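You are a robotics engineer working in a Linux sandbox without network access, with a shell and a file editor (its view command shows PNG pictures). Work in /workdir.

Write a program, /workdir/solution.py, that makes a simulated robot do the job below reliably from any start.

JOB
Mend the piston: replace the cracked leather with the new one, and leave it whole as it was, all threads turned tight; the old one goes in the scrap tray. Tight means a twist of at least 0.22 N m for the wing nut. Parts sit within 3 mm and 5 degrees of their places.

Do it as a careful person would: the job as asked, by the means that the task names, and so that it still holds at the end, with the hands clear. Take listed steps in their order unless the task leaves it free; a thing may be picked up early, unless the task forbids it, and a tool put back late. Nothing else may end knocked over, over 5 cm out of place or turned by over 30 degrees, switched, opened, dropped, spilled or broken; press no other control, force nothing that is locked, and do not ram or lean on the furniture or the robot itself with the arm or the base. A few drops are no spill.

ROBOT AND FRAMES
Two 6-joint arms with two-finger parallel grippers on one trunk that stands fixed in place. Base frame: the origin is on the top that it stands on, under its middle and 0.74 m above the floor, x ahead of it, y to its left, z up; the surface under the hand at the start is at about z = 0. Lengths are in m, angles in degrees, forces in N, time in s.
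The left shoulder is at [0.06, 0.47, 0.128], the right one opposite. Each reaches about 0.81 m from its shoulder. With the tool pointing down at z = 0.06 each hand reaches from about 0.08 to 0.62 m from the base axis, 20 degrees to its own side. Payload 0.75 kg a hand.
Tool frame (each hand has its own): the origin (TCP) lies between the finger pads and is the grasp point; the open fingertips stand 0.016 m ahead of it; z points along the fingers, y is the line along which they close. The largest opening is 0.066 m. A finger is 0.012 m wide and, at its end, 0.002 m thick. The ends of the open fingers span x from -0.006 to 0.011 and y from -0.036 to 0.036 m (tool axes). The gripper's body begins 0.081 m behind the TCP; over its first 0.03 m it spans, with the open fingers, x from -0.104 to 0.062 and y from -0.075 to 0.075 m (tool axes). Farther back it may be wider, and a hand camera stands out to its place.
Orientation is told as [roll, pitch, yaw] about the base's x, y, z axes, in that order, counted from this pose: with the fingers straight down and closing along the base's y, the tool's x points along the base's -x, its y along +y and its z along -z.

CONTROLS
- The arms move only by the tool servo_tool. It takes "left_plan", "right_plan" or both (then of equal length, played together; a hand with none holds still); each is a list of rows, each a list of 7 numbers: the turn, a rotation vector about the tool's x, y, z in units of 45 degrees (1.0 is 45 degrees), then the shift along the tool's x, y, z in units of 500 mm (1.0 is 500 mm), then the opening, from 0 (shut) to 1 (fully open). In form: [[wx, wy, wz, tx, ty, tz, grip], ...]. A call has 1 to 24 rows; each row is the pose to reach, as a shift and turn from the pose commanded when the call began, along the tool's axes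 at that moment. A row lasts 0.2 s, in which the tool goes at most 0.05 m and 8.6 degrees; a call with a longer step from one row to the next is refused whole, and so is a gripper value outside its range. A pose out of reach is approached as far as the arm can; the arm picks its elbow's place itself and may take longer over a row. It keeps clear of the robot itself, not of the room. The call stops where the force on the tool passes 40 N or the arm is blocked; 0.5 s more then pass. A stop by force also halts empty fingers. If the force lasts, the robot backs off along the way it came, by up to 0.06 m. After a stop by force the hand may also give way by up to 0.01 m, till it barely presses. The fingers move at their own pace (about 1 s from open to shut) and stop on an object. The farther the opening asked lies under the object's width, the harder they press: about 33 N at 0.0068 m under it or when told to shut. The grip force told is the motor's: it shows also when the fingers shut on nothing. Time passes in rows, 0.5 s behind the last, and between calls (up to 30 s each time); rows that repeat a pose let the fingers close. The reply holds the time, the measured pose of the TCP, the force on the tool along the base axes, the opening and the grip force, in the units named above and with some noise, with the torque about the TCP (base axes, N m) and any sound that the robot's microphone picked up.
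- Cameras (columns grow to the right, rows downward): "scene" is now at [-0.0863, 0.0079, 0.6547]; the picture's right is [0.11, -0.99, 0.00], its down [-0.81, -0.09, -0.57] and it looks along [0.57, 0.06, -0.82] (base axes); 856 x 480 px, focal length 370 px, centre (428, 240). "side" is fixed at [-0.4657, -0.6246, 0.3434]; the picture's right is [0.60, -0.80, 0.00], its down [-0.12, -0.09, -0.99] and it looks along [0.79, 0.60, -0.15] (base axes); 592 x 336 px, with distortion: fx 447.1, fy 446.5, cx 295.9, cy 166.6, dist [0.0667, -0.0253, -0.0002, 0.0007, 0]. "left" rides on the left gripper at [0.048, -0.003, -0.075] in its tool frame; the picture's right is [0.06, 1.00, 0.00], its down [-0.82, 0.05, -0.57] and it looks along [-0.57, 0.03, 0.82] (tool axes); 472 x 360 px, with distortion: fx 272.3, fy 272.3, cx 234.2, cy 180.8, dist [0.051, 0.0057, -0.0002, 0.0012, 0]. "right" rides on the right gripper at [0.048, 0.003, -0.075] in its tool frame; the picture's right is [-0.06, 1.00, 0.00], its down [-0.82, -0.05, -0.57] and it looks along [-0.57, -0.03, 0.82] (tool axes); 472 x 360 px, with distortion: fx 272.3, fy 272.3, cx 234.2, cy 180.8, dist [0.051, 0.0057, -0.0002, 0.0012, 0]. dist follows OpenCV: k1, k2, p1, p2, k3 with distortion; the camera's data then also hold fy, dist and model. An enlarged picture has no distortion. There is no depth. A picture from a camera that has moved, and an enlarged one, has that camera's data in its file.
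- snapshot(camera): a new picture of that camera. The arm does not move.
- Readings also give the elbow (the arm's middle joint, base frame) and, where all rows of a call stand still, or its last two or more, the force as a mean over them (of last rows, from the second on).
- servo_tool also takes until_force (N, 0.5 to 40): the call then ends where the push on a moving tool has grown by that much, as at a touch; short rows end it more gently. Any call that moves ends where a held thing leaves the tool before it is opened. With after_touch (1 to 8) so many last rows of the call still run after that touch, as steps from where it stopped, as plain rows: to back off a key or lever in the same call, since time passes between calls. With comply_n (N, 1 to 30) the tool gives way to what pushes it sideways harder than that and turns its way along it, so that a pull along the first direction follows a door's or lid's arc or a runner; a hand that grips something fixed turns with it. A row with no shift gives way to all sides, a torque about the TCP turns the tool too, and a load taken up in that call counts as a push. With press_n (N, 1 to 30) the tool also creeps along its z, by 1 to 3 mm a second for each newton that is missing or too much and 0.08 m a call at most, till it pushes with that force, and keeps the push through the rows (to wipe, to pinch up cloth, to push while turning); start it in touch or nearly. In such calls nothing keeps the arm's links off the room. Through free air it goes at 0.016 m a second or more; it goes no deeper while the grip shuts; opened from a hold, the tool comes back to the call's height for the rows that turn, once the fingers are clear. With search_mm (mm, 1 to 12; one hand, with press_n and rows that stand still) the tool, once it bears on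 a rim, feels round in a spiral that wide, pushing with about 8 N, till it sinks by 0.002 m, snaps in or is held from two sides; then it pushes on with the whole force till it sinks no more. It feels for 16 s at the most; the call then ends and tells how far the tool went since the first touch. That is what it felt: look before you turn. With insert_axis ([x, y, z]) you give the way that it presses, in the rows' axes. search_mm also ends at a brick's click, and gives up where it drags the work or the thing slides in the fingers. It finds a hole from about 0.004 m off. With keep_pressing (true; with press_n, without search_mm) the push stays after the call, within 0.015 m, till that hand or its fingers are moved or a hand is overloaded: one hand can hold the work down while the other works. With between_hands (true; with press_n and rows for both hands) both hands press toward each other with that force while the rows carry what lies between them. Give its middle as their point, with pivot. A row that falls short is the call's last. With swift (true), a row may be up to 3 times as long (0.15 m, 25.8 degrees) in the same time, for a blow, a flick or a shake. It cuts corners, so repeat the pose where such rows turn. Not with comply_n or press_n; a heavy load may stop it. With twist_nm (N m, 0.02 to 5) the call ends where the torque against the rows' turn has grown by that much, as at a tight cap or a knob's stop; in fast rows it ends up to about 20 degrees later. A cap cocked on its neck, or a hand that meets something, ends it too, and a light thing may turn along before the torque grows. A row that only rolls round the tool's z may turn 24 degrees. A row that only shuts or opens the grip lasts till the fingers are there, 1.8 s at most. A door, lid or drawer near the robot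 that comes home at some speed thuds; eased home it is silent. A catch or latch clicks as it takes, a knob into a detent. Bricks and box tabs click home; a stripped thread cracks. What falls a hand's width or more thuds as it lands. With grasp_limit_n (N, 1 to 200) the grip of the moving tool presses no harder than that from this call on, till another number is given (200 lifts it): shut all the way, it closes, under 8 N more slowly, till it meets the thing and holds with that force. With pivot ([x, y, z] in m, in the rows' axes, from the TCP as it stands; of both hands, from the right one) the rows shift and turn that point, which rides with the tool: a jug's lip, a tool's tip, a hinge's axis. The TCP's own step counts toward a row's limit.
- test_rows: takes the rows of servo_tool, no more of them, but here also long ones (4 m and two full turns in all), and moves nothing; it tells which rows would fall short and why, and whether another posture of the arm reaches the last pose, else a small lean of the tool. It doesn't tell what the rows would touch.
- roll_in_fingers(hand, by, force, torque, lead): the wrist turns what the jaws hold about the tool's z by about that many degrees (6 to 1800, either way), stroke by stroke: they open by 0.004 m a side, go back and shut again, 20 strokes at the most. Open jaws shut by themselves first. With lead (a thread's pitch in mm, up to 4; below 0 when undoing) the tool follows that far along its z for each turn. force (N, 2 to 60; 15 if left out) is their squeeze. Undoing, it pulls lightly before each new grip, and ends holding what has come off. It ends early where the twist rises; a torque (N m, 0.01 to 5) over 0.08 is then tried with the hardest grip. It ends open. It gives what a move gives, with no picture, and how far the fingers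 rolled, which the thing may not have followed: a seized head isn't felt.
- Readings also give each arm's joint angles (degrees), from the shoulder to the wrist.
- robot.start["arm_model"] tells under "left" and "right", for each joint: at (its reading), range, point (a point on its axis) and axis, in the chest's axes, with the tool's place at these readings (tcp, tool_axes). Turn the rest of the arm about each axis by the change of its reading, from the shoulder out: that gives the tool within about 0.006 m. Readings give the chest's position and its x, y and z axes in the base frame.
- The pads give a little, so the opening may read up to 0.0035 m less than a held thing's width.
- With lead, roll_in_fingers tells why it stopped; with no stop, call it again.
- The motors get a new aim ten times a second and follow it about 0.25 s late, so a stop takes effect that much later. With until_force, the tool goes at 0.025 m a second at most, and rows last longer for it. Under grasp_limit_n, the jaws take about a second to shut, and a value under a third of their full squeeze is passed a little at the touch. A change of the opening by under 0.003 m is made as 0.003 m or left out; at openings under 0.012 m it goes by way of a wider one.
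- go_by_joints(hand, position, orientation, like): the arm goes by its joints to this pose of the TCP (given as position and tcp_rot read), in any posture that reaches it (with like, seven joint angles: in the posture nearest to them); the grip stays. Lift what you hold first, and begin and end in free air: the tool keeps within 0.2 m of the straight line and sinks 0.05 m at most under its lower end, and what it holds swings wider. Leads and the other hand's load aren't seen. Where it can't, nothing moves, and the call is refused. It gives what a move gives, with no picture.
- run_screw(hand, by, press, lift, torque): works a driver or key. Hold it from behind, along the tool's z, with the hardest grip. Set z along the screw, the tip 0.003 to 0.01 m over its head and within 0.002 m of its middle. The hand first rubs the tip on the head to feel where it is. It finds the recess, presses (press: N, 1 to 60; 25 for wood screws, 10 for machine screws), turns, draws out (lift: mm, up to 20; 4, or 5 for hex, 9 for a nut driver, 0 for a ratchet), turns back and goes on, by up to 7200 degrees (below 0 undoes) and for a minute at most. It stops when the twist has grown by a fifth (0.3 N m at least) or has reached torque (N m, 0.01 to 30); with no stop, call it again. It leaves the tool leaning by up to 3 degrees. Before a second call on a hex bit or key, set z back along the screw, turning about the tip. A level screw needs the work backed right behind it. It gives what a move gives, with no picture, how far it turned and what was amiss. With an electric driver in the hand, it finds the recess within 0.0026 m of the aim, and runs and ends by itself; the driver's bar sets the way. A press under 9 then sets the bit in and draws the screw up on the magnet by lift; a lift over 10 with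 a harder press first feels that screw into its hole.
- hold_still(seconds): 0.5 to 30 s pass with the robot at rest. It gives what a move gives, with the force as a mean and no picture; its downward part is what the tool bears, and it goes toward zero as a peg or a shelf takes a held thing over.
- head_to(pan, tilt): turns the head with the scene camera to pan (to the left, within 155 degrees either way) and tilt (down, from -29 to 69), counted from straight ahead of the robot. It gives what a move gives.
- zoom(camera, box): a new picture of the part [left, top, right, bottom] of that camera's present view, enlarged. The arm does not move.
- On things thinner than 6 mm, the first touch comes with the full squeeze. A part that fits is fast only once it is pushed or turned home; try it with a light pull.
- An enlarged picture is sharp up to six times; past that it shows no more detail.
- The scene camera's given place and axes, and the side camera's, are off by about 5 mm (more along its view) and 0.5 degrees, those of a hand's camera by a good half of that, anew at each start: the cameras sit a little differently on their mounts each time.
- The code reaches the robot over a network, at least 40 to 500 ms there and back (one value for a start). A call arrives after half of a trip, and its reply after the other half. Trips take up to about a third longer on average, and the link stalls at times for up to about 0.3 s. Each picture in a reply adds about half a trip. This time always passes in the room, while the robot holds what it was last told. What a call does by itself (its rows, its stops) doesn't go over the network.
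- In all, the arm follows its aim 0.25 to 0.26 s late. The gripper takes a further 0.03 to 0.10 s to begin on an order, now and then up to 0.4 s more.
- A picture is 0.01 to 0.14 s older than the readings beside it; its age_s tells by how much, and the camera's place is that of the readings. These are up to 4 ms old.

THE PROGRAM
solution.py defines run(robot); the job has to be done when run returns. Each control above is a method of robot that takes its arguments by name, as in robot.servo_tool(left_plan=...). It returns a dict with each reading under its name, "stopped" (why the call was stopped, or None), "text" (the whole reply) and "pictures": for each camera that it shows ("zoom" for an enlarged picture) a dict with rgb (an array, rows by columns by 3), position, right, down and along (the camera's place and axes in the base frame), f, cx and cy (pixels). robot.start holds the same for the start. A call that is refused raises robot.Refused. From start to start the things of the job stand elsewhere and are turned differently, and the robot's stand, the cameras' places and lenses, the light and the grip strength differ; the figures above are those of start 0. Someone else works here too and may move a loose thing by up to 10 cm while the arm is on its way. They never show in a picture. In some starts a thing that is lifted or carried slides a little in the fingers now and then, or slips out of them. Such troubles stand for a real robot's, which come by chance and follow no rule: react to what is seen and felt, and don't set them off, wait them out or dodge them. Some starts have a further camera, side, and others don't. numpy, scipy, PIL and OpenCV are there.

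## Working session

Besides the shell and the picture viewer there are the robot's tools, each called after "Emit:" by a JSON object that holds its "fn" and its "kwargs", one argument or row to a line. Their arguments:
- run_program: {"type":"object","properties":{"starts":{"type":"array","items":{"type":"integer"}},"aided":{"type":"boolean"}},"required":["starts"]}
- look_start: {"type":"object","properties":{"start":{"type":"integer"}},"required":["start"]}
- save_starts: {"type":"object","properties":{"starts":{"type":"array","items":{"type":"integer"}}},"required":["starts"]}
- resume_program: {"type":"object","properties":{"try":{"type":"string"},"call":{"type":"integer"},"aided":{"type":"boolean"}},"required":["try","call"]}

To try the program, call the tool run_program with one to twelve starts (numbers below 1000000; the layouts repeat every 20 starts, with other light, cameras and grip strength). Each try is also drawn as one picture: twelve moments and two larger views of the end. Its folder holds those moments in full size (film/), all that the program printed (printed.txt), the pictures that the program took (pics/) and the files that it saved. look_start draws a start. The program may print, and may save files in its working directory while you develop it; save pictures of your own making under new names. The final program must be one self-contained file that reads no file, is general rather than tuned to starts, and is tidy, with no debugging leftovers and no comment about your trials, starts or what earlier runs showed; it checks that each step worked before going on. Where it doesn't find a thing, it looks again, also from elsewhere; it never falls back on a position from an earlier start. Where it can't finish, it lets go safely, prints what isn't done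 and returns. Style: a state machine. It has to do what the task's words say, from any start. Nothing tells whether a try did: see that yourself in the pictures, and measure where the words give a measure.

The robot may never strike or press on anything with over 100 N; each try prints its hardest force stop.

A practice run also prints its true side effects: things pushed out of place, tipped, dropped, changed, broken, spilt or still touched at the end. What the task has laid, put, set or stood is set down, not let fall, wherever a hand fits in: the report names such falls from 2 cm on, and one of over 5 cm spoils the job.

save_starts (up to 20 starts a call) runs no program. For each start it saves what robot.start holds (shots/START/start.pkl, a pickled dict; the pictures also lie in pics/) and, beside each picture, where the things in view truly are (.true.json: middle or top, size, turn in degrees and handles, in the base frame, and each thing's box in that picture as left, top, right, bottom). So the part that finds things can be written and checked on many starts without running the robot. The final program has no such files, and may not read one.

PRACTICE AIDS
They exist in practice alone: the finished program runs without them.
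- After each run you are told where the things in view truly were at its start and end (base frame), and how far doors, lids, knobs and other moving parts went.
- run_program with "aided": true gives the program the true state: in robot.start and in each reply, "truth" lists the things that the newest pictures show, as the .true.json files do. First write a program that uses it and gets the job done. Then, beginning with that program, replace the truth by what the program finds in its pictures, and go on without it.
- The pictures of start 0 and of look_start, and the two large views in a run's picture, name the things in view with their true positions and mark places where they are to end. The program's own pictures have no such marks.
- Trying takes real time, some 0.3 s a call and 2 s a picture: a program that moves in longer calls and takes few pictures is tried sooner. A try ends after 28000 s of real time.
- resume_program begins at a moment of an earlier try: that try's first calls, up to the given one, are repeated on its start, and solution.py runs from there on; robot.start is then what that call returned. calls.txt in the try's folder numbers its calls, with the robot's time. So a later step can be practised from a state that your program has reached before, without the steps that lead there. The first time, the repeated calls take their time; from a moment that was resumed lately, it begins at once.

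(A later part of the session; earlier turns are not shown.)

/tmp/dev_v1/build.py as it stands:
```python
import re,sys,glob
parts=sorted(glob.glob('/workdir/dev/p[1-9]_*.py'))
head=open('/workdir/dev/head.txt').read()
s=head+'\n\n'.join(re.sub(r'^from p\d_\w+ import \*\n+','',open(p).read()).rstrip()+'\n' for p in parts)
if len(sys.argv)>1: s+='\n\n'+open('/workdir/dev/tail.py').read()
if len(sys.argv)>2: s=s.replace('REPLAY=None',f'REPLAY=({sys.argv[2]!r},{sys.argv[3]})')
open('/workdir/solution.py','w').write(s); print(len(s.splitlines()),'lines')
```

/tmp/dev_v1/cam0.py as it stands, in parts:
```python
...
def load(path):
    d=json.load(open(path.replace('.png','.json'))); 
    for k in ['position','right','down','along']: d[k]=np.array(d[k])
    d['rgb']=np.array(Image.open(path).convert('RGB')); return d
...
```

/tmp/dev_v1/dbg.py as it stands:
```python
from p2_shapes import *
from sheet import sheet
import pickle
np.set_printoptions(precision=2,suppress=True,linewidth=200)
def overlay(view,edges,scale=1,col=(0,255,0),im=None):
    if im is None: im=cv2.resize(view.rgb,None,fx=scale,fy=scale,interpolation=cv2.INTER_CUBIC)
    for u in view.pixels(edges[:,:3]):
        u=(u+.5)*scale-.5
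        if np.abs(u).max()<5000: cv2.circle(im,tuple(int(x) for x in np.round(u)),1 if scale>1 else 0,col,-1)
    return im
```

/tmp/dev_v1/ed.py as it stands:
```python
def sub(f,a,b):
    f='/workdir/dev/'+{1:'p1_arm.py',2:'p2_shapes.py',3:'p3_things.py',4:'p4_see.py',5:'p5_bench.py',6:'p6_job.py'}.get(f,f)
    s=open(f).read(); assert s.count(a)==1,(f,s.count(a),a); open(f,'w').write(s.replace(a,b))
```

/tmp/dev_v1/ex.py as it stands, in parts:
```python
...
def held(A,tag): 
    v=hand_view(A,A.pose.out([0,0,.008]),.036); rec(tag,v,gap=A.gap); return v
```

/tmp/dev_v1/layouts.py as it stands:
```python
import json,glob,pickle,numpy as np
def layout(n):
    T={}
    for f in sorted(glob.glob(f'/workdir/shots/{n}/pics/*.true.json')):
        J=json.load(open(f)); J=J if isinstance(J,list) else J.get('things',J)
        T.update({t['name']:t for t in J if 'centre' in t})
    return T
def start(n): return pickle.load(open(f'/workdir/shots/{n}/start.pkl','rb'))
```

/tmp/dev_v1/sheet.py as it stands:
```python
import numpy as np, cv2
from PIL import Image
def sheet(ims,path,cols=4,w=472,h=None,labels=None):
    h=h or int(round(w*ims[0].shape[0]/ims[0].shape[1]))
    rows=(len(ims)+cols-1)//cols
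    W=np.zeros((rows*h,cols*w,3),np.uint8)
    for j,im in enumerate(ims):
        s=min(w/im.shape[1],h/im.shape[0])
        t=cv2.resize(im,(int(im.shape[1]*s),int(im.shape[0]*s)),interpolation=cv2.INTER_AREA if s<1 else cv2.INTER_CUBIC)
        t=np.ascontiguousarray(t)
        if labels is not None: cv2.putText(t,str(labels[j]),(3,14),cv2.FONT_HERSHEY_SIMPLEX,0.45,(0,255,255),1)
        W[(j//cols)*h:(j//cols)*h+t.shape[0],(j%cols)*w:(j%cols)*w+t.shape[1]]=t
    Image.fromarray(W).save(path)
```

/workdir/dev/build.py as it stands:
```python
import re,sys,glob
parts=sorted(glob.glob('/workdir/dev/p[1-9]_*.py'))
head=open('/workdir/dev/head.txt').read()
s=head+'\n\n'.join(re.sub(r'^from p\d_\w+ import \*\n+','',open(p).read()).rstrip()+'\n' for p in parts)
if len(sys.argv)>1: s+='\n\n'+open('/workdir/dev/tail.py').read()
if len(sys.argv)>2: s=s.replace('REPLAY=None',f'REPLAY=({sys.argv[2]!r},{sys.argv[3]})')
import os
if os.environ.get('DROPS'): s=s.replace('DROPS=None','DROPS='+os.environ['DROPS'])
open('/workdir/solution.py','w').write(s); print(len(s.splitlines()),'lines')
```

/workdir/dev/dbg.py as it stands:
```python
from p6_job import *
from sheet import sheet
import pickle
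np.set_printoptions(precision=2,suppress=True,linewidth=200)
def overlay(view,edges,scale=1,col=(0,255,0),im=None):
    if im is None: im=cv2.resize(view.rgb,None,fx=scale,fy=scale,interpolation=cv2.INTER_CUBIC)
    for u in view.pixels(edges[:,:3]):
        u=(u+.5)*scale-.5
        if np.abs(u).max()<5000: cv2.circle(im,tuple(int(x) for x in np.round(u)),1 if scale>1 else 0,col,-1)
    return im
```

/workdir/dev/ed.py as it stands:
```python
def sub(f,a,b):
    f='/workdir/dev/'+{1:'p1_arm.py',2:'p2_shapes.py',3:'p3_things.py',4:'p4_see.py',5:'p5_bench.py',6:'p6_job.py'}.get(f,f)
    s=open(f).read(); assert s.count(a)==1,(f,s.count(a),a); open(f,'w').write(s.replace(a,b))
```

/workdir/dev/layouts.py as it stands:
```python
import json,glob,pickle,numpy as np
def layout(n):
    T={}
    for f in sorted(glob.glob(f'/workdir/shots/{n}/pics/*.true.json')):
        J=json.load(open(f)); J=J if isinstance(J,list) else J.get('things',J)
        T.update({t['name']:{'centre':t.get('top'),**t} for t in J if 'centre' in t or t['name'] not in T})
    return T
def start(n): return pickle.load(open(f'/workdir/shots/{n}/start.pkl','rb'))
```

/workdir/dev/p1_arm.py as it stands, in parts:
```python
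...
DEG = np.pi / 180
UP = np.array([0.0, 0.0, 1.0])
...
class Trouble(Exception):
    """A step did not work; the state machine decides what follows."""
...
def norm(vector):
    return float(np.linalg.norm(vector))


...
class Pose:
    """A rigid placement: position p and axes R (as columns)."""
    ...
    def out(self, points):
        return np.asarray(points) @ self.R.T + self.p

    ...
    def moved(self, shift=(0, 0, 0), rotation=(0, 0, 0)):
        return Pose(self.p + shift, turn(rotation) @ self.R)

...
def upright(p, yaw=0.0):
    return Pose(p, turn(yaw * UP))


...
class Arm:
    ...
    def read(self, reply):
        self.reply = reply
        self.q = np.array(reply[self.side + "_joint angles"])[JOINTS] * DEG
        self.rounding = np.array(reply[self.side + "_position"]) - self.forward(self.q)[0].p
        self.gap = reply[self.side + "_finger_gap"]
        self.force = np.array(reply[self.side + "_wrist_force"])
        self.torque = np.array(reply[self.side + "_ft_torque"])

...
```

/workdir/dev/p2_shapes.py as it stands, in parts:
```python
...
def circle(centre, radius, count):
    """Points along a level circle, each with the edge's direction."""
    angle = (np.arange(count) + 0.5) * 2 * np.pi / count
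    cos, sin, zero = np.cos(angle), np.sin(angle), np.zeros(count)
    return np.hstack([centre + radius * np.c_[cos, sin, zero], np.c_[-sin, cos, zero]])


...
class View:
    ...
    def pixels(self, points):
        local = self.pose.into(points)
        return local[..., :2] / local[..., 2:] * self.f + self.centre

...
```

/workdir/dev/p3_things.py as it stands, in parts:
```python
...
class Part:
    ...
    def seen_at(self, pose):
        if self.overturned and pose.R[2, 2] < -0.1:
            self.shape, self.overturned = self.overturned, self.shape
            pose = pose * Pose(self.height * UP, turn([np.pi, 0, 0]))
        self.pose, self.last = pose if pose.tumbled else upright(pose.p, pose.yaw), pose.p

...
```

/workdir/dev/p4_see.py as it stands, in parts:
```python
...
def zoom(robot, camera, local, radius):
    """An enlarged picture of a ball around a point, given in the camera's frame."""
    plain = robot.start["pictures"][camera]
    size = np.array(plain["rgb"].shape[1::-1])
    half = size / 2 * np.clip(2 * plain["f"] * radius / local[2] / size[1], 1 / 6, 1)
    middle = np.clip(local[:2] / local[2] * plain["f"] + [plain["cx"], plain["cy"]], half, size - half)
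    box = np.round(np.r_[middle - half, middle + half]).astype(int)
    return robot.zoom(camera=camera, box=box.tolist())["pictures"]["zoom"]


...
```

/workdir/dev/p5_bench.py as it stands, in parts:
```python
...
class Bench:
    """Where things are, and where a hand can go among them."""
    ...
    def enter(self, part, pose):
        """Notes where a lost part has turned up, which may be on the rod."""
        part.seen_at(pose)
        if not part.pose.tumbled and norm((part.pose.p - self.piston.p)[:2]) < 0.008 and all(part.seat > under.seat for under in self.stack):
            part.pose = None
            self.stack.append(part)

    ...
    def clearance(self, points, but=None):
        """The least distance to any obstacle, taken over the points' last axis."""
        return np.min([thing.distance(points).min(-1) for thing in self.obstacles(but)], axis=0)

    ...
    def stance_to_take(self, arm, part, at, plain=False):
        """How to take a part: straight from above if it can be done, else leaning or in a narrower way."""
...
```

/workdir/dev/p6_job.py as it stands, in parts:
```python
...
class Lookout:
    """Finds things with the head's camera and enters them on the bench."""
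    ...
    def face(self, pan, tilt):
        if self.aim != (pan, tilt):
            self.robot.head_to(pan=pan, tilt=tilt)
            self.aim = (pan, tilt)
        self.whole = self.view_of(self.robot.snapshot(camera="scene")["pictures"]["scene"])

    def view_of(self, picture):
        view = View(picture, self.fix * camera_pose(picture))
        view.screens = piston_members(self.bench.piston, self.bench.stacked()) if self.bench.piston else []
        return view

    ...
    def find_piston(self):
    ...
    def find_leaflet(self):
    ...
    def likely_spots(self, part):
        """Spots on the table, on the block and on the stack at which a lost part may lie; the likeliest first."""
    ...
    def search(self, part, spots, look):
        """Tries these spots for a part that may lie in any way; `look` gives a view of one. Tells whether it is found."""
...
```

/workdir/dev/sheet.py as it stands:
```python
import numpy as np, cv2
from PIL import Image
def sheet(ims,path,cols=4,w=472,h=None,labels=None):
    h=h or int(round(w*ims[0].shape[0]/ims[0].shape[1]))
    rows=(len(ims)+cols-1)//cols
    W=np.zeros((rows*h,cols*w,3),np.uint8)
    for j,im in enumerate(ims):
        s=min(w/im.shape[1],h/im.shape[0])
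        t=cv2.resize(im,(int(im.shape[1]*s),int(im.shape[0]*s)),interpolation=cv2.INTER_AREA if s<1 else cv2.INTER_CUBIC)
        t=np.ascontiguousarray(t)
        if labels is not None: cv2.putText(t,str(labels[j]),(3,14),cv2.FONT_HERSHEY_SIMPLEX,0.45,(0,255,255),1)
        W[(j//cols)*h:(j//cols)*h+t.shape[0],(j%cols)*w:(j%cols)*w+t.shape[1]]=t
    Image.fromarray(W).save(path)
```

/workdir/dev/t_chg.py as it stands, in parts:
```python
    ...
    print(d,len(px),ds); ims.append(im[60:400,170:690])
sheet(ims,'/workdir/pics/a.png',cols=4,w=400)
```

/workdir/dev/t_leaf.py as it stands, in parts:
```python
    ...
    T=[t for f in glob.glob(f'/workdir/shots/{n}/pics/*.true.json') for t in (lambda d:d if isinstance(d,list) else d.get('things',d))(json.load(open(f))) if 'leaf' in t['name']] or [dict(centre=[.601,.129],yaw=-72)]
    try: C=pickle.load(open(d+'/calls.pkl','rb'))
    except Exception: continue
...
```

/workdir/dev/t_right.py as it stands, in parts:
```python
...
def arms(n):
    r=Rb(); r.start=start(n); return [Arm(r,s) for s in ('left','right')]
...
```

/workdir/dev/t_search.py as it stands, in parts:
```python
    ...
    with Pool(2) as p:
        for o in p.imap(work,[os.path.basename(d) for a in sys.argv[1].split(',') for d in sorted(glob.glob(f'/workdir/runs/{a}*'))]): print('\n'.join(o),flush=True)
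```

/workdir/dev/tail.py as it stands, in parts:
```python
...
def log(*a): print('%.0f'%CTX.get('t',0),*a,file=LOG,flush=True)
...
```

```bash
cd /workdir/dev; cat > _e.py <<'E'
from ed import sub
sub(6,'''        if evidence > 0.08:
            self.bench.enter(part, pose)
        return evidence > 0.08
''','''        if evidence > 0.12:
            self.bench.enter(part, pose)
        return evidence > 0.12
''')
sub(6,'''            part.pose, spots = None, lookout.likely_spots(part)
            if not (lookout.search(part, spots[:10], lookout.close_up) or lookout.search(part, spots[:4], self.peer_at)):
                self.troubles += self.MAX_TROUBLES // 4
''','''            part.pose, spots = None, lookout.likely_spots(part)
            looks = [(spots[:10], lookout.close_up), (spots[:6], self.peer_at)]
            if part.searches % 2:
                looks.reverse()
            part.searches += 1
            if not any(lookout.search(part, *look) for look in looks):
                self.troubles += self.MAX_TROUBLES // 4
''')
sub(6,'''        if not arm:
            raise Trouble(f"no hand can get at the {part.name}")
''','''        if not arm:
            self.troubles += self.MAX_TROUBLES // 4
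            raise Trouble(f"no hand can get at the {part.name}")
''')
sub(6,'''        arm.held.p[1], arm.misfit = 0.0, False
''','''        arm.held.p[1], arm.misfit, part.searches = 0.0, False, 0
''')
sub(3,'''        self.last = None        # where it was last seen or held
''','''        self.last = None        # where it was last seen or held
        self.searches = 0       # how often it has been searched for since it was held
''')
E
python3 _e.py; cat t_right.py | head -30; cat > _l.py <<'E'
from t_right import *
for n,piston,leaf,name,pose in ((8,(.266,.15),upright([.506,.099,0],18*DEG),'spreader',upright([.485,.078,0])),(10,(.283,.098),upright([.468,.117,0],10*DEG),'new leather',None)):
    A=arms(n); b=Bench([a.shoulder for a in A]); b.piston=upright([*piston,0]); b.leaflet=leaf; b.stack=[]; part={p.name:p for p in b.parts}[name]
    if pose is None:
        p,s=pickle.load(open('/tmp/ly_030_start10_71.pkl','rb')); pose=Pose(*p); pose=pose.moved(np.array([.469,.100,.024])-pose.out(part.shape.middle))
    part.seen_at(pose); print('gap',b.clearance(part.pose.out(part.shape.skin)[None],part)*1e3)
    for a in A:
        s=b.stance_to_take(a,part,part.pose); print(n,a.side,s and (s.hand.p*1e3,s.hand.yaw/DEG,s.hand.lean/DEG,s.merit*1e3,s.span))
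E
python3 _l.py
```

```text
from t_lying import *
from layouts import start
class Rb: pass
def arms(n):
    r=Rb(); r.start=start(n); return [Arm(r,s) for s in ('left','right')]
def plan(A,b,part):
    t0=time.time()
    for arm in A:
        s=b.stance_to_take(arm,part,part.pose)
        if s: break
    else: return 'NO STANCE'
    at=part.pose; arm.load,arm.held,arm.span=part,s.hand.inverse()*at,s.span; part.pose=None
    lean=np.arctan2(-s.hand.R[2,0],-s.hand.R[2,2])
    out=f'{arm.side} lean {lean/DEG:.0f} span {s.span*1e3:.1f} open {s.opening*1e3:.0f} pinch {at.into(s.hand.out([.0025,0,.01]))[2]*1e3:.0f} tipz {s.hand.out([.0025,0,TIP])[2]*1e3:.1f} left {norm(tilt_left(arm.held))/DEG:.0f} cant {np.arcsin((arm.held.R[1,2]))/DEG:.0f} merit {s.merit*1e3:.0f} t {time.time()-t0:.1f}'
    try: h=b.free_spot(arm,A[0]); out+=f' put {(h*arm.footing).p[:2]*1e3} tipz {h.out([0,0,TIP])[2]*1e3:.0f} tilt {np.arccos((h*arm.held).R[2,2].clip(-1,1))/DEG:.0f} t {time.time()-t0:.1f}'
    except Trouble as e: out+=' NO SPOT'
    arm.load=None; part.pose=at; return out
if __name__=='__main__':
  for d,D,R,b,P in cases(RUNS):
    A=arms(int(d[9:])); b.robot=Bench([a.shoulder for a in A]).robot
    for e in D['things']:
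        t=e['truth']; c=np.array(t['centre']); part=P[e['name']]
        if not(t['tilt']>3 or .015<c[2]<.068): continue
        f=f'/tmp/fit_{d}_{part.name}.pkl'
        if not os.path.exists(f):
            v=R[e['hand']]['view']; scr=piston_members(b.piston,b.stacked())+[(fingers(e['gap']),v.hand)]
            pose,_=find_lying(v,part.shape,lying(part.shape,np.r_[c[:2],0 if c[2]<.03 else .03 if c[2]<.07 else .1]),.022,scr); pose=grounded(v,part.shape,pose); pickle.dump((pose.p,pose.R),open(f,'wb'))
        part.seen_at(Pose(*pickle.load(open(f,'rb'))))
        print(d[9:],part.name,t['tilt'],plan(A,b,part),flush=True); part.pose=None
gap [0.]
8 left (array([485. ,  78. ,  31.5]), -165.0, 0.0, np.float64(9.765812151720478), np.float64(0.0253))
8 right (array([480.16,  75.2 ,  34.26]), 29.999999999999996, 34.00000000000001, np.float64(2.764103114334407), np.float64(0.0253))
gap [0.]
10 left (array([465.54,  99.46,  37.77]), 8.874242435022525, 15.000000000000018, np.float64(-50.109501048491985), np.float64(0.05466754076416923))
10 right None
```

```bash
cd /workdir/dev; DROPS="{'wing nut':1,'weight':1,'spreader':1,'cracked leather':1,'new leather':1,'p':.4}" python3 build.py d
```

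```text
1974 lines
```

Emit:
{"fn": "run_program", "kwargs": {
  "starts": [5,8,10,11,12,13,14,15],
  "aided": true
}}

```text
start 5: the program ran to its end; ended at 1624 s after 698 calls; force stops 0; side effects: none; picture: runs/031_start5/film.png
truly, at the start (base frame, m): new leather middle [0.407, 0.064, 0.009], turned 50.0 degrees; brass spreader middle [0.32, 0.0, 0.079], turned -90.0 degrees; iron valve weight middle [0.32, 0.0, 0.099], turned -90.0 degrees; wing nut middle [0.32, 0.0, 0.12], turned -90.0 degrees; cracked leather middle [0.32, 0.0, 0.071], turned -90.0 degrees; scrap tray top [0.417, -0.264, 0.004], turned -79.0 degrees; scrap tray middle [0.417, -0.264, 0.013], turned -79.0 degrees; piston leaflet middle [0.628, 0.121, 0.133], turned -100.0 degrees
truly, at the end (base frame, m): new leather middle [0.32, -0.001, 0.071], turned 2.0 degrees; brass spreader middle [0.427, 0.117, 0.021], turned -79.0 degrees; iron valve weight middle [0.408, 0.146, 0.007], turned -120.0 degrees; wing nut middle [0.317, 0.151, 0.014], turned -75.0 degrees; cracked leather middle [0.418, -0.263, 0.013], turned -24.0 degrees; scrap tray top [0.417, -0.264, 0.004], turned -79.0 degrees; scrap tray middle [0.417, -0.264, 0.013], turned -79.0 degrees
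Trouble: the weight has left the left hand
Trouble: the cracked leather has left the right hand
Trouble: the new leather has left the left hand
Trouble: the new leather is not where it was
Trouble: the new leather is not where it was
Trouble: the new leather is not where it was
Trouble: the new leather is not where it was
Trouble: the spreader has left the left hand
Trouble: the spreader is not where it was
Trouble: the spreader does not keep still
Trouble: the spreader does not keep still
Trouble: the spreader does not keep still
Trouble: the fingers have not got the spreader
Trouble: the spreader is not where it was
Trouble: the fingers have not got the spreader
Trouble: the spreader is not found
Not done: the spreader is not on the piston; the weight is not on the piston; the wing nut is not on the piston; the wing nut is not tight

start 8: the program ran to its end; ended at 848 s after 466 calls; force stops 0; side effects: none; picture: runs/031_start8/film.png
truly, at the start (base frame, m): new leather middle [0.243, 0.327, 0.009], turned 32.0 degrees; brass spreader middle [0.27, 0.15, 0.079], turned -90.0 degrees; iron valve weight middle [0.27, 0.15, 0.099], turned -90.0 degrees; wing nut middle [0.27, 0.15, 0.12], turned -90.0 degrees; cracked leather middle [0.27, 0.15, 0.071], turned -90.0 degrees; scrap tray top [0.222, -0.161, 0.004], turned -51.0 degrees
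truly, at the end (base frame, m): new leather middle [0.271, 0.149, 0.071], turned 79.0 degrees; brass spreader middle [0.271, 0.15, 0.079], turned -84.0 degrees; iron valve weight middle [0.271, 0.15, 0.099], turned -142.0 degrees; wing nut middle [0.27, 0.15, 0.12], turned -4.0 degrees; cracked leather middle [0.222, -0.162, 0.013], turned 166.0 degrees; scrap tray top [0.222, -0.161, 0.004], turned -51.0 degrees; scrap tray middle [0.222, -0.161, 0.013], turned -51.0 degrees
Trouble: the wing nut has left the left hand
Trouble: the spreader has left the left hand
Trouble: the wing nut has left the left hand
The piston is mended.

start 10: the program ran to its end; ended at 1034 s after 391 calls; force stops 0; side effects: piston leather on the floor; picture: runs/031_start10/film.png
truly, at the start (base frame, m): new leather middle [0.244, 0.221, 0.009], turned 107.0 degrees; brass spreader middle [0.27, 0.1, 0.079], turned -90.0 degrees; iron valve weight middle [0.27, 0.1, 0.099], turned -90.0 degrees; wing nut middle [0.27, 0.1, 0.12], turned -90.0 degrees; cracked leather middle [0.27, 0.1, 0.071], turned -90.0 degrees; scrap tray top [0.237, -0.2, 0.004], turned -118.0 degrees; piston leaflet middle [0.551, 0.136, 0.133], turned -80.0 degrees; scrap tray middle [0.237, -0.2, 0.013], turned -118.0 degrees
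truly, at the end (base frame, m): new leather middle [0.78, -0.285, -0.713], turned -119.0 degrees; brass spreader middle [0.153, 0.063, 0.013], turned -165.0 degrees; iron valve weight middle [0.349, 0.225, 0.007], turned -155.0 degrees; wing nut middle [0.139, 0.168, 0.014], turned -90.0 degrees; cracked leather middle [0.24, -0.199, 0.013], turned -43.0 degrees; scrap tray top [0.237, -0.2, 0.004], turned -118.0 degrees; scrap tray middle [0.237, -0.2, 0.013], turned -118.0 degrees; piston leaflet middle [0.551, 0.136, 0.133], turned -80.0 degrees
Trouble: the cracked leather has left the left hand
Trouble: the new leather has left the left hand
Trouble: the new leather is not found
Trouble: the new leather is not where it was
Trouble: the new leather is not found
Trouble: the new leather is not found
Not done: the new leather is not on the piston; the spreader is not on the piston; the weight is not on the piston; the wing nut is not on the piston; the wing nut is not tight

start 11: the program ran to its end; ended at 1111 s after 479 calls; force stops 0; side effects: none; picture: runs/031_start11/film.png
truly, at the start (base frame, m): new leather middle [0.436, 0.249, 0.009], turned 50.0 degrees; brass spreader middle [0.32, 0.05, 0.079], turned -90.0 degrees; iron valve weight middle [0.32, 0.05, 0.099], turned -90.0 degrees; wing nut middle [0.32, 0.05, 0.12], turned -90.0 degrees; cracked leather middle [0.32, 0.05, 0.071], turned -90.0 degrees; scrap tray top [0.267, -0.154, 0.004], turned -99.0 degrees; scrap tray middle [0.267, -0.154, 0.013], turned -99.0 degrees; piston leaflet middle [0.642, -0.031, 0.133], turned -76.0 degrees
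truly, at the end (base frame, m): new leather middle [0.32, 0.05, 0.071], turned 85.0 degrees; brass spreader middle [0.32, 0.049, 0.079], turned -89.0 degrees; iron valve weight middle [0.065, -0.022, 0.019], turned 36.0 degrees; wing nut middle [0.322, 0.18, 0.014], turned -21.0 degrees; cracked leather middle [0.268, -0.154, 0.013], turned 108.0 degrees; scrap tray top [0.267, -0.154, 0.004], turned -99.0 degrees; scrap tray middle [0.267, -0.154, 0.013], turned -99.0 degrees
Trouble: the wing nut has left the left hand
Trouble: the weight is not where it was
Trouble: the weight has left the left hand
Trouble: the weight is not where it was
Trouble: no hand can get at the weight
Trouble: the fingers have not got the weight
Trouble: the weight is not where it was
Trouble: no hand can get at the weight
Trouble: the left hand cannot reach [ 0.1 -0.   0.2]
Trouble: the left hand cannot reach [0.1 0.  0.2]
Trouble: the weight is not where it was
Not done: the weight is not on the piston; the wing nut is not on the piston; the wing nut is not tight

start 12: the program ran to its end; ended at 1328 s after 507 calls; force stops 0; side effects: none; picture: runs/031_start12/film.png
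truly, at the start (base frame, m): new leather middle [0.263, 0.043, 0.009], turned -68.0 degrees; brass spreader middle [0.22, 0.15, 0.079], turned -90.0 degrees; iron valve weight middle [0.22, 0.15, 0.099], turned -90.0 degrees; wing nut middle [0.22, 0.15, 0.12], turned -90.0 degrees; cracked leather middle [0.22, 0.15, 0.071], turned -90.0 degrees; scrap tray top [0.247, -0.115, 0.004], turned -64.0 degrees; piston leaflet middle [0.482, 0.225, 0.133], turned -85.0 degrees
truly, at the end (base frame, m): new leather middle [0.37, 0.031, 0.009], turned -21.0 degrees; brass spreader middle [0.361, 0.126, 0.013], turned -116.0 degrees; iron valve weight middle [0.282, 0.279, 0.007], turned -135.0 degrees; wing nut middle [0.087, 0.161, 0.014], turned -90.0 degrees; cracked leather middle [0.247, -0.112, 0.013], turned 122.0 degrees; scrap tray top [0.247, -0.115, 0.004], turned -64.0 degrees; piston leaflet middle [0.482, 0.225, 0.133], turned -85.0 degrees; scrap tray middle [0.247, -0.115, 0.013], turned -64.0 degrees
Trouble: the spreader has left the left hand
Trouble: the cracked leather has left the right hand
Trouble: the new leather has left the left hand
Trouble: the new leather is not found
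Trouble: the new leather is not found
Trouble: the new leather is not where it was
Trouble: the new leather is not where it was
Trouble: the new leather is not where it was
Trouble: the new leather is not found
Not done: the new leather is not on the piston; the spreader is not on the piston; the weight is not on the piston; the wing nut is not on the piston; the wing nut is not tight

start 13: the program ran to its end; ended at 794 s after 467 calls; force stops 0; side effects: none; picture: runs/031_start13/film.png
truly, at the start (base frame, m): new leather middle [0.382, -0.063, 0.009], turned -87.0 degrees; brass spreader middle [0.32, 0.05, 0.079], turned -90.0 degrees; iron valve weight middle [0.32, 0.05, 0.099], turned -90.0 degrees; wing nut middle [0.32, 0.05, 0.12], turned -90.0 degrees; cracked leather middle [0.32, 0.05, 0.071], turned -90.0 degrees; scrap tray top [0.28, -0.266, 0.004], turned -72.0 degrees; scrap tray middle [0.28, -0.266, 0.013], turned -72.0 degrees; piston leaflet middle [0.66, 0.161, 0.133], turned -80.0 degrees
truly, at the end (base frame, m): new leather middle [0.32, 0.051, 0.071], turned -23.0 degrees; brass spreader middle [0.319, 0.051, 0.079], turned -40.0 degrees; iron valve weight middle [0.319, 0.051, 0.099], turned -106.0 degrees; wing nut middle [0.32, 0.05, 0.12], turned -10.0 degrees; cracked leather middle [0.28, -0.265, 0.013], turned 134.0 degrees; scrap tray top [0.28, -0.266, 0.004], turned -72.0 degrees; scrap tray middle [0.28, -0.266, 0.013], turned -72.0 degrees
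Trouble: the spreader has left the left hand
The piston is mended.

start 14: the program ran to its end; ended at 836 s after 439 calls; force stops 0; side effects: none; picture: runs/031_start14/film.png
truly, at the start (base frame, m): new leather middle [0.13, 0.01, 0.009], turned -70.0 degrees; brass spreader middle [0.27, 0.0, 0.079], turned -90.0 degrees; iron valve weight middle [0.27, 0.0, 0.099], turned -90.0 degrees; wing nut middle [0.27, 0.0, 0.12], turned -90.0 degrees; cracked leather middle [0.27, 0.0, 0.071], turned -90.0 degrees; scrap tray top [0.224, -0.244, 0.004], turned -77.0 degrees; scrap tray middle [0.224, -0.244, 0.013], turned -77.0 degrees; piston leaflet middle [0.599, -0.092, 0.133], turned -72.0 degrees
truly, at the end (base frame, m): new leather middle [0.27, 0.001, 0.071], turned -62.0 degrees; brass spreader middle [0.27, 0.001, 0.079], turned -112.0 degrees; iron valve weight middle [0.27, 0.0, 0.099], turned -80.0 degrees; wing nut middle [0.27, 0.0, 0.12], turned 2.0 degrees; cracked leather middle [0.224, -0.243, 0.013], turned 101.0 degrees; scrap tray top [0.224, -0.244, 0.004], turned -77.0 degrees; scrap tray middle [0.224, -0.244, 0.013], turned -77.0 degrees
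Trouble: the spreader has left the left hand
The piston is mended.

start 15: the program ran to its end; ended at 937 s after 454 calls; force stops 1, the hardest at 40 N; side effects: none; picture: runs/031_start15/film.png
truly, at the start (base frame, m): new leather middle [0.233, 0.259, 0.009], turned 6.0 degrees; brass spreader middle [0.32, 0.15, 0.079], turned -90.0 degrees; iron valve weight middle [0.32, 0.15, 0.099], turned -90.0 degrees; wing nut middle [0.32, 0.15, 0.12], turned -90.0 degrees; cracked leather middle [0.32, 0.15, 0.071], turned -90.0 degrees; scrap tray top [0.247, -0.07, 0.004], turned -102.0 degrees; piston leaflet middle [0.56, 0.268, 0.133], turned -95.0 degrees
truly, at the end (base frame, m): new leather middle [0.32, 0.149, 0.071], turned 60.0 degrees; brass spreader middle [0.32, 0.151, 0.079], turned 37.0 degrees; iron valve weight middle [0.32, 0.151, 0.099], turned 69.0 degrees; wing nut middle [0.32, 0.15, 0.12], turned 140.0 degrees; cracked leather middle [0.248, -0.071, 0.013], turned -128.0 degrees; scrap tray top [0.247, -0.07, 0.004], turned -102.0 degrees; piston leaflet middle [0.56, 0.268, 0.133], turned -95.0 degrees
Trouble: the spreader has left the left hand
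Trouble: the weight has left the left hand
The piston is mended.
```

```bash
cd /workdir/dev; grep -E "DROP|true|TROUBLE|lying|stand|^[0-9]+ [A-Z]+ call" /workdir/runs/031_start12/log.txt | awk '/DROP new/{p=1} p' | sed -E 's/ +/ /g' | cut -c1-140 | head -60
```

```text
482 DROP new leather 10 call 264
486 TROUBLE Trouble('the new leather has left the left hand') call 264 ['fit:1454', 'aim_at_rod:1720', 'travel:1146', 'move:317', 'follow:29
486 RECOVER call 264 ['new leather', None] 0 cpu 81
489 SURVEY call 266 [None, None] 0 cpu 81
496 true new leather [370. 31. 9.] -21.0 180
496 #64 stand CUP scene [ 251.7 -108. 2.4] [-0.3 0.1 0.4] -60 0.85
496 #65 stand SPREADER scene [364.9 130.3 0.4] [ 0. -0. 0.] 2 0.85
496 #66 stand WEIGHT scene [285.1 283.6 0.6] [-0. 0. 0.] -45 0.92
496 #67 stand NUT scene [ 90.7 164.9 -0.7] [ 0.1 0. -0.2] 0 0.82
496 #68 lying CUP scene [246.6 148.2 29.7] [233.2 174.9 49.3] tilt 111 yaw -48 0.37 7s
496 #69 lying CUP scene [262.9 155.5 -0.3] [233.7 159.2 27.7] tilt 157 yaw -74 0.35 4s
496 #70 lying CUP scene [223.4 154.3 99.7] [199.5 147.7 110.8] tilt 104 yaw 107 0.34 7s
496 #71 lying CUP scene [268.7 176.9 29.7] [242.8 156.9 25. ] tilt 172 yaw -13 0.45 6s
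496 #72 lying CUP scene [237.1 178.6 29.7] [232.7 154.8 48.7] tilt 162 yaw -120 0.53 6s
496 #73 lying CUP scene [252.9 187.4 -0.3] [236.8 160.7 22.8] tilt 41 yaw -147 0.62 5s
496 #74 lying CUP scene [286.1 185.6 -0.3] [271.9 159.2 14.4] tilt 92 yaw 156 0.45 5s
496 #75 lying CUP scene [282.8 53.8 -0.3] [318.4 92. -4. ] tilt 122 yaw 180 0.54 7s
496 #76 lying CUP scene [237. 39.9 -0.3] [252. 62.6 10.3] tilt 126 yaw 170 0.39 7s
496 #77 lying CUP scene [139.3 153.5 -0.3] [162.3 170.8 36.3] tilt 121 yaw 176 0.37 7s
573 #78 lying CUP hand [246.6 148.2 29.7] [225. 150.9 27.2] tilt 172 yaw 8 0.62 6s
584 #79 lying CUP hand [262.9 155.5 -0.3] [266.5 140.6 41. ] tilt 82 yaw -0 0.48 5s
593 #80 lying CUP hand [223.4 154.3 99.7] [215.4 154.2 107.4] tilt 154 yaw -135 0.38 7s
604 #81 lying CUP hand [268.7 176.9 29.7] [270. 154. 54.9] tilt 98 yaw -180 0.51 6s
614 #82 lying CUP hand [237.1 178.6 29.7] [235.9 147.5 58.5] tilt 103 yaw 20 0.42 6s
624 #83 lying CUP hand [252.9 187.4 -0.3] [253. 184.8 35.2] tilt 80 yaw -0 0.56 6s
624 TROUBLE Trouble('the new leather is not found') call 306 ['survey:1356']
624 RECOVER call 306 [None, None] 0 cpu 183
624 SURVEY call 306 [None, None] 0 cpu 183
636 #86 stand CUP scene [ 251.4 -107.9 3. ] [-0.3 0.1 0.6] -58 0.86
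636 #87 stand SPREADER scene [364.9 130.3 0.5] [-0.1 -0. 0.1] 2 0.85
636 #88 stand WEIGHT scene [285. 283.5 0.7] [-0.1 -0.1 0.1] -45 0.91
636 #89 stand NUT scene [ 90.7 164.9 -0.8] [ 0. 0. -0.1] 0 0.82
650 #90 lying CUP hand [246.6 148.2 29.7] [225. 151. 27.7] tilt 172 yaw 13 0.71 7s
660 #91 lying CUP hand [262.9 155.5 -0.3] [273.1 133.8 26.2] tilt 98 yaw 180 0.62 6s
670 #92 lying CUP hand [223.4 154.3 99.7] [211.3 155.1 115.5] tilt 164 yaw -27 0.42 7s
682 #93 lying CUP hand [268.7 176.9 29.7] [269.8 185.8 55.6] tilt 98 yaw 180 0.66 6s
693 #94 lying CUP hand [237.1 178.6 29.7] [235.6 151.6 31.9] tilt 161 yaw -150 0.51 6s
702 #95 lying CUP hand [252.9 187.4 -0.3] [253.5 186.6 31.5] tilt 80 yaw 0 0.51 5s
702 #96 lying CUP scene [246.6 148.2 29.7] [245.2 153.3 46.9] tilt 86 yaw 128 0.52 6s
702 #97 lying CUP scene [262.9 155.5 -0.3] [236.9 163.1 25.1] tilt 172 yaw -75 0.82 5s
702 #98 lying CUP scene [223.4 154.3 99.7] [198. 147.7 117.2] tilt 87 yaw -15 0.39 8s
702 #99 lying CUP scene [268.7 176.9 29.7] [241.8 151.9 51.9] tilt 109 yaw -31 0.42 6s
702 #100 lying CUP scene [237.1 178.6 29.7] [232.1 157.5 26.2] tilt 150 yaw -104 0.49 5s
702 #101 lying CUP scene [252.9 187.4 -0.3] [254.1 184.1 15.3] tilt 113 yaw -39 0.36 4s
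702 #102 lying CUP scene [286.1 185.6 -0.3] [263.4 187.4 21.5] tilt 105 yaw -48 0.33 6s
702 #103 lying CUP scene [282.8 55.8 -0.3] [313.7 28.5 35.5] tilt 122 yaw -179 0.49 7s
702 #104 lying CUP scene [237. 39.9 -0.3] [212.7 23.8 29.8] tilt 70 yaw -2 0.31 7s
702 #105 lying CUP scene [139.3 151.5 -0.3] [151.6 178.3 29.3] tilt 69 yaw -26 0.43 8s
702 TROUBLE Trouble('the new leather is not found') call 345 ['survey:1356']
702 RECOVER call 345 [None, None] 0 cpu 289
702 SURVEY call 345 [None, None] 0 cpu 289
778 #108 stand CUP scene [ 251.1 -107.8 3.6] [-0.3 0.1 0.6] -56 0.81
778 #109 stand SPREADER scene [364.8 130.2 0.5] [-0. -0. 0.1] 2 0.85
778 #110 stand WEIGHT scene [285. 283.5 0.8] [-0. -0. 0.1] -45 0.9
778 #111 stand NUT scene [ 90.7 164.9 -0.8] [-0. 0. -0.] 0 0.82
778 #112 lying CUP scene [246.6 148.2 29.7] [245.7 155.6 25.1] tilt 169 yaw -26 0.35 6s
778 #113 lying CUP scene [262.9 155.5 -0.3] [241.7 155.7 27. ] tilt 167 yaw 16 0.39 5s
778 #114 lying CUP scene [223.4 154.3 99.7] [205.4 150.6 99.2] tilt 107 yaw 110 0.39 7s
778 #115 lying CUP scene [268.7 176.9 29.7] [244.1 155.2 26.2] tilt 171 yaw 3 0.57 6s
778 #116 lying CUP scene [237.1 178.6 29.7] [232.1 160.4 29.3] tilt 142 yaw -27 0.61 6s
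```

```bash
cd /workdir/dev; cat > t_spots.py <<'E'
from dbg import *
import glob,re,sys,os
NM={'brass spreader':'spreader','iron valve weight':'weight'}
def unpack(r): return {**r,'pictures':{k:{**p,'rgb':cv2.imdecode(p['rgb'],1)} for k,p in r['pictures'].items()}}
class Fake:
    def __init__(s,C): s.C=C; s.start=unpack(C[0][2]); s.i=0
    def __getattr__(s,n):
        def w(**k):
            s.i=next(i for i in range(s.i+1,len(s.C)) if s.C[i][0]==n); return unpack(s.C[s.i][2])
        return w
def cases(runs):
  for d in [d for a in runs for d in sorted(glob.glob(f'/workdir/runs/{a}*'))]:
    C=pickle.load(open(d+'/calls.pkl','rb')); b=Bench([np.array([.06,.47,.128]),np.array([.06,-.47,.128])]); lo=Lookout(Fake(C),b); lo.face(0,55); lo.find_piston(); lo.first=lo.whole; b.leaflet=lo.find_leaflet(); P={p.name:p for p in b.parts}
    L=open(d+'/log.txt').read(); T0={NM.get(t['name'],t['name']):t for t in C[lo.robot.i][2]['truth'] if 'centre' in t}; off=(b.piston.p-T0['wing nut']['centre'])*[1,1,0]
    for m in re.finditer(r"TROUBLE Trouble\('the (.*?) has left.*?call (\d+)",L):
        k=int(m[2]); i=next((i for i in range(k,len(C)) if C[i][0]=='snapshot'),None)
        r=unpack(C[i][2]); T={NM.get(t['name'],t['name']):t for t in r['truth'] if 'centre' in t}; part=P[m[1]]
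        if part.name not in T: continue
        c=np.array(T[part.name]['centre'])+off
        if c[2]<0 or norm((c-b.piston.p)[:2])<.01: continue
        b.stack=[]
        for p in b.parts:
            p.pose=None; t=T.get(p.name)
            if p is part or not t: continue
            q=np.array(t['centre'])+off
            if norm((q-b.piston.p)[:2])<.01: b.stack.append(p)
            else: p.pose=upright([*q[:2],0])
        side='left' if 'left hand' in m[0] else 'right'; part.last=np.array(C[k][2][side+'_position'])
        lo.whole=lo.view_of(r['pictures']['scene']); lo.face=lambda *a:None; lo.origin=np.array(T0['new leather']['centre'])+off
        yield d,lo,part,c,T[part.name]['tilt']
if __name__=='__main__':
  ims=[];lab=[]
  for d,lo,part,c,tilt in cases(sys.argv[1].split(',')):
    S=lo.likely_spots(part); dist=[norm((s-c)[:2]) for s in S]; k=next((i for i,x in enumerate(dist) if x<.025),None)
    print(d[14:].replace('_start','/'),part.name[:8],tilt,'rank',k,'of',len(S),'dist %.0f'%(min(dist)*1e3),'from last %.0f'%(norm((part.last-c)[:2])*1e3),end=' | ')
    if k is None or k>int(sys.argv[2]):
        im=cv2.resize(lo.whole.rgb,None,fx=2,fy=2)
        for i,s in enumerate(S): cv2.putText(im,str(i),tuple(int(x) for x in lo.whole.pixels(s+.012*UP)*2),0,.5,(0,255,0),1)
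        cv2.circle(im,tuple(int(x) for x in lo.whole.pixels(c)*2),30,(255,0,0),1); ims.append(im[250:850,450:1250]); lab.append(d[14:]+part.name)
  if ims: sheet(ims[:6],'/workdir/pics/a.png',cols=3,w=560,labels=lab)
E
python3 t_spots.py 031,030,020 4
```

```text
031/10 cracked  180 rank 0 of 9 dist 5 from last 42 | 031/11 wing nut 0 rank 0 of 7 dist 5 from last 18 | 031/11 weight 90 rank 8 of 13 dist 3 from last 235 | 031/12 spreader 0 rank 3 of 5 dist 4 from last 98 | 031/12 cracked  0 rank 0 of 11 dist 16 from last 38 | 031/12 new leat 180 rank 10 of 14 dist 11 from last 158 | 031/13 spreader 0 rank 0 of 8 dist 10 from last 70 | 031/14 spreader 0 rank 2 of 8 dist 5 from last 47 | 031/15 spreader 0 rank None of 13 dist 28 from last 19 | 031/15 weight 138 rank 6 of 12 dist 12 from last 144 | 031/5 weight 0 rank 0 of 8 dist 7 from last 46 | 031/5 cracked  0 rank 0 of 10 dist 12 from last 54 | 031/5 new leat 180 rank 4 of 12 dist 6 from last 75 | 031/5 spreader 26 rank None of 11 dist 120 from last 132 | 031/8 wing nut 0 rank 0 of 10 dist 3 from last 16 | 031/8 spreader 0 rank 1 of 11 dist 8 from last 44 | 031/8 wing nut 0 rank 0 of 12 dist 2 from last 10 | 030/10 cracked  180 rank 0 of 9 dist 4 from last 8 | 030/10 new leat 133 rank 8 of 12 dist 17 from last 163 | 030/5 weight 180 rank 0 of 8 dist 3 from last 31 | 030/5 spreader 112 rank 0 of 7 dist 13 from last 62 | 030/6 wing nut 90 rank 0 of 5 dist 18 from last 50 | 030/6 wing nut 90 rank 0 of 4 dist 15 from last 17 | 030/6 cracked  0 rank 0 of 8 dist 14 from last 5 | 030/6 new leat 0 rank 0 of 10 dist 22 from last 30 | 030/6 spreader 0 rank 5 of 9 dist 3 from last 112 | 030/7 cracked  0 rank 0 of 8 dist 14 from last 23 | 030/7 weight 90 rank 3 of 9 dist 2 from last 49 | 030/8 wing nut 127 rank 0 of 8 dist 6 from last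 16 | 030/8 spreader 0 rank 4 of 10 dist 3 from last 162 | 030/9 wing nut 90 rank 1 of 5 dist 6 from last 71 | 030/9 weight 0 rank 4 of 6 dist 2 from last 164 | 030/9 spreader 112 rank 1 of 5 dist 9 from last 117 | 020/0 wing nut 0 rank 0 of 5 dist 7 from last 24 | 020/2 wing nut 0 rank 0 of 9 dist 10 from last 18 | 020/3 wing nut 90 rank 2 of 12 dist 8 from last 187 | 020/4 wing nut 0 rank 0 of 5 dist 5 from last 15 | 020/4 wing nut 0 rank 0 of 9 dist 5 from last 8 | 020/5 wing nut 0 rank 0 of 6 dist 14 from last 26 | 
```

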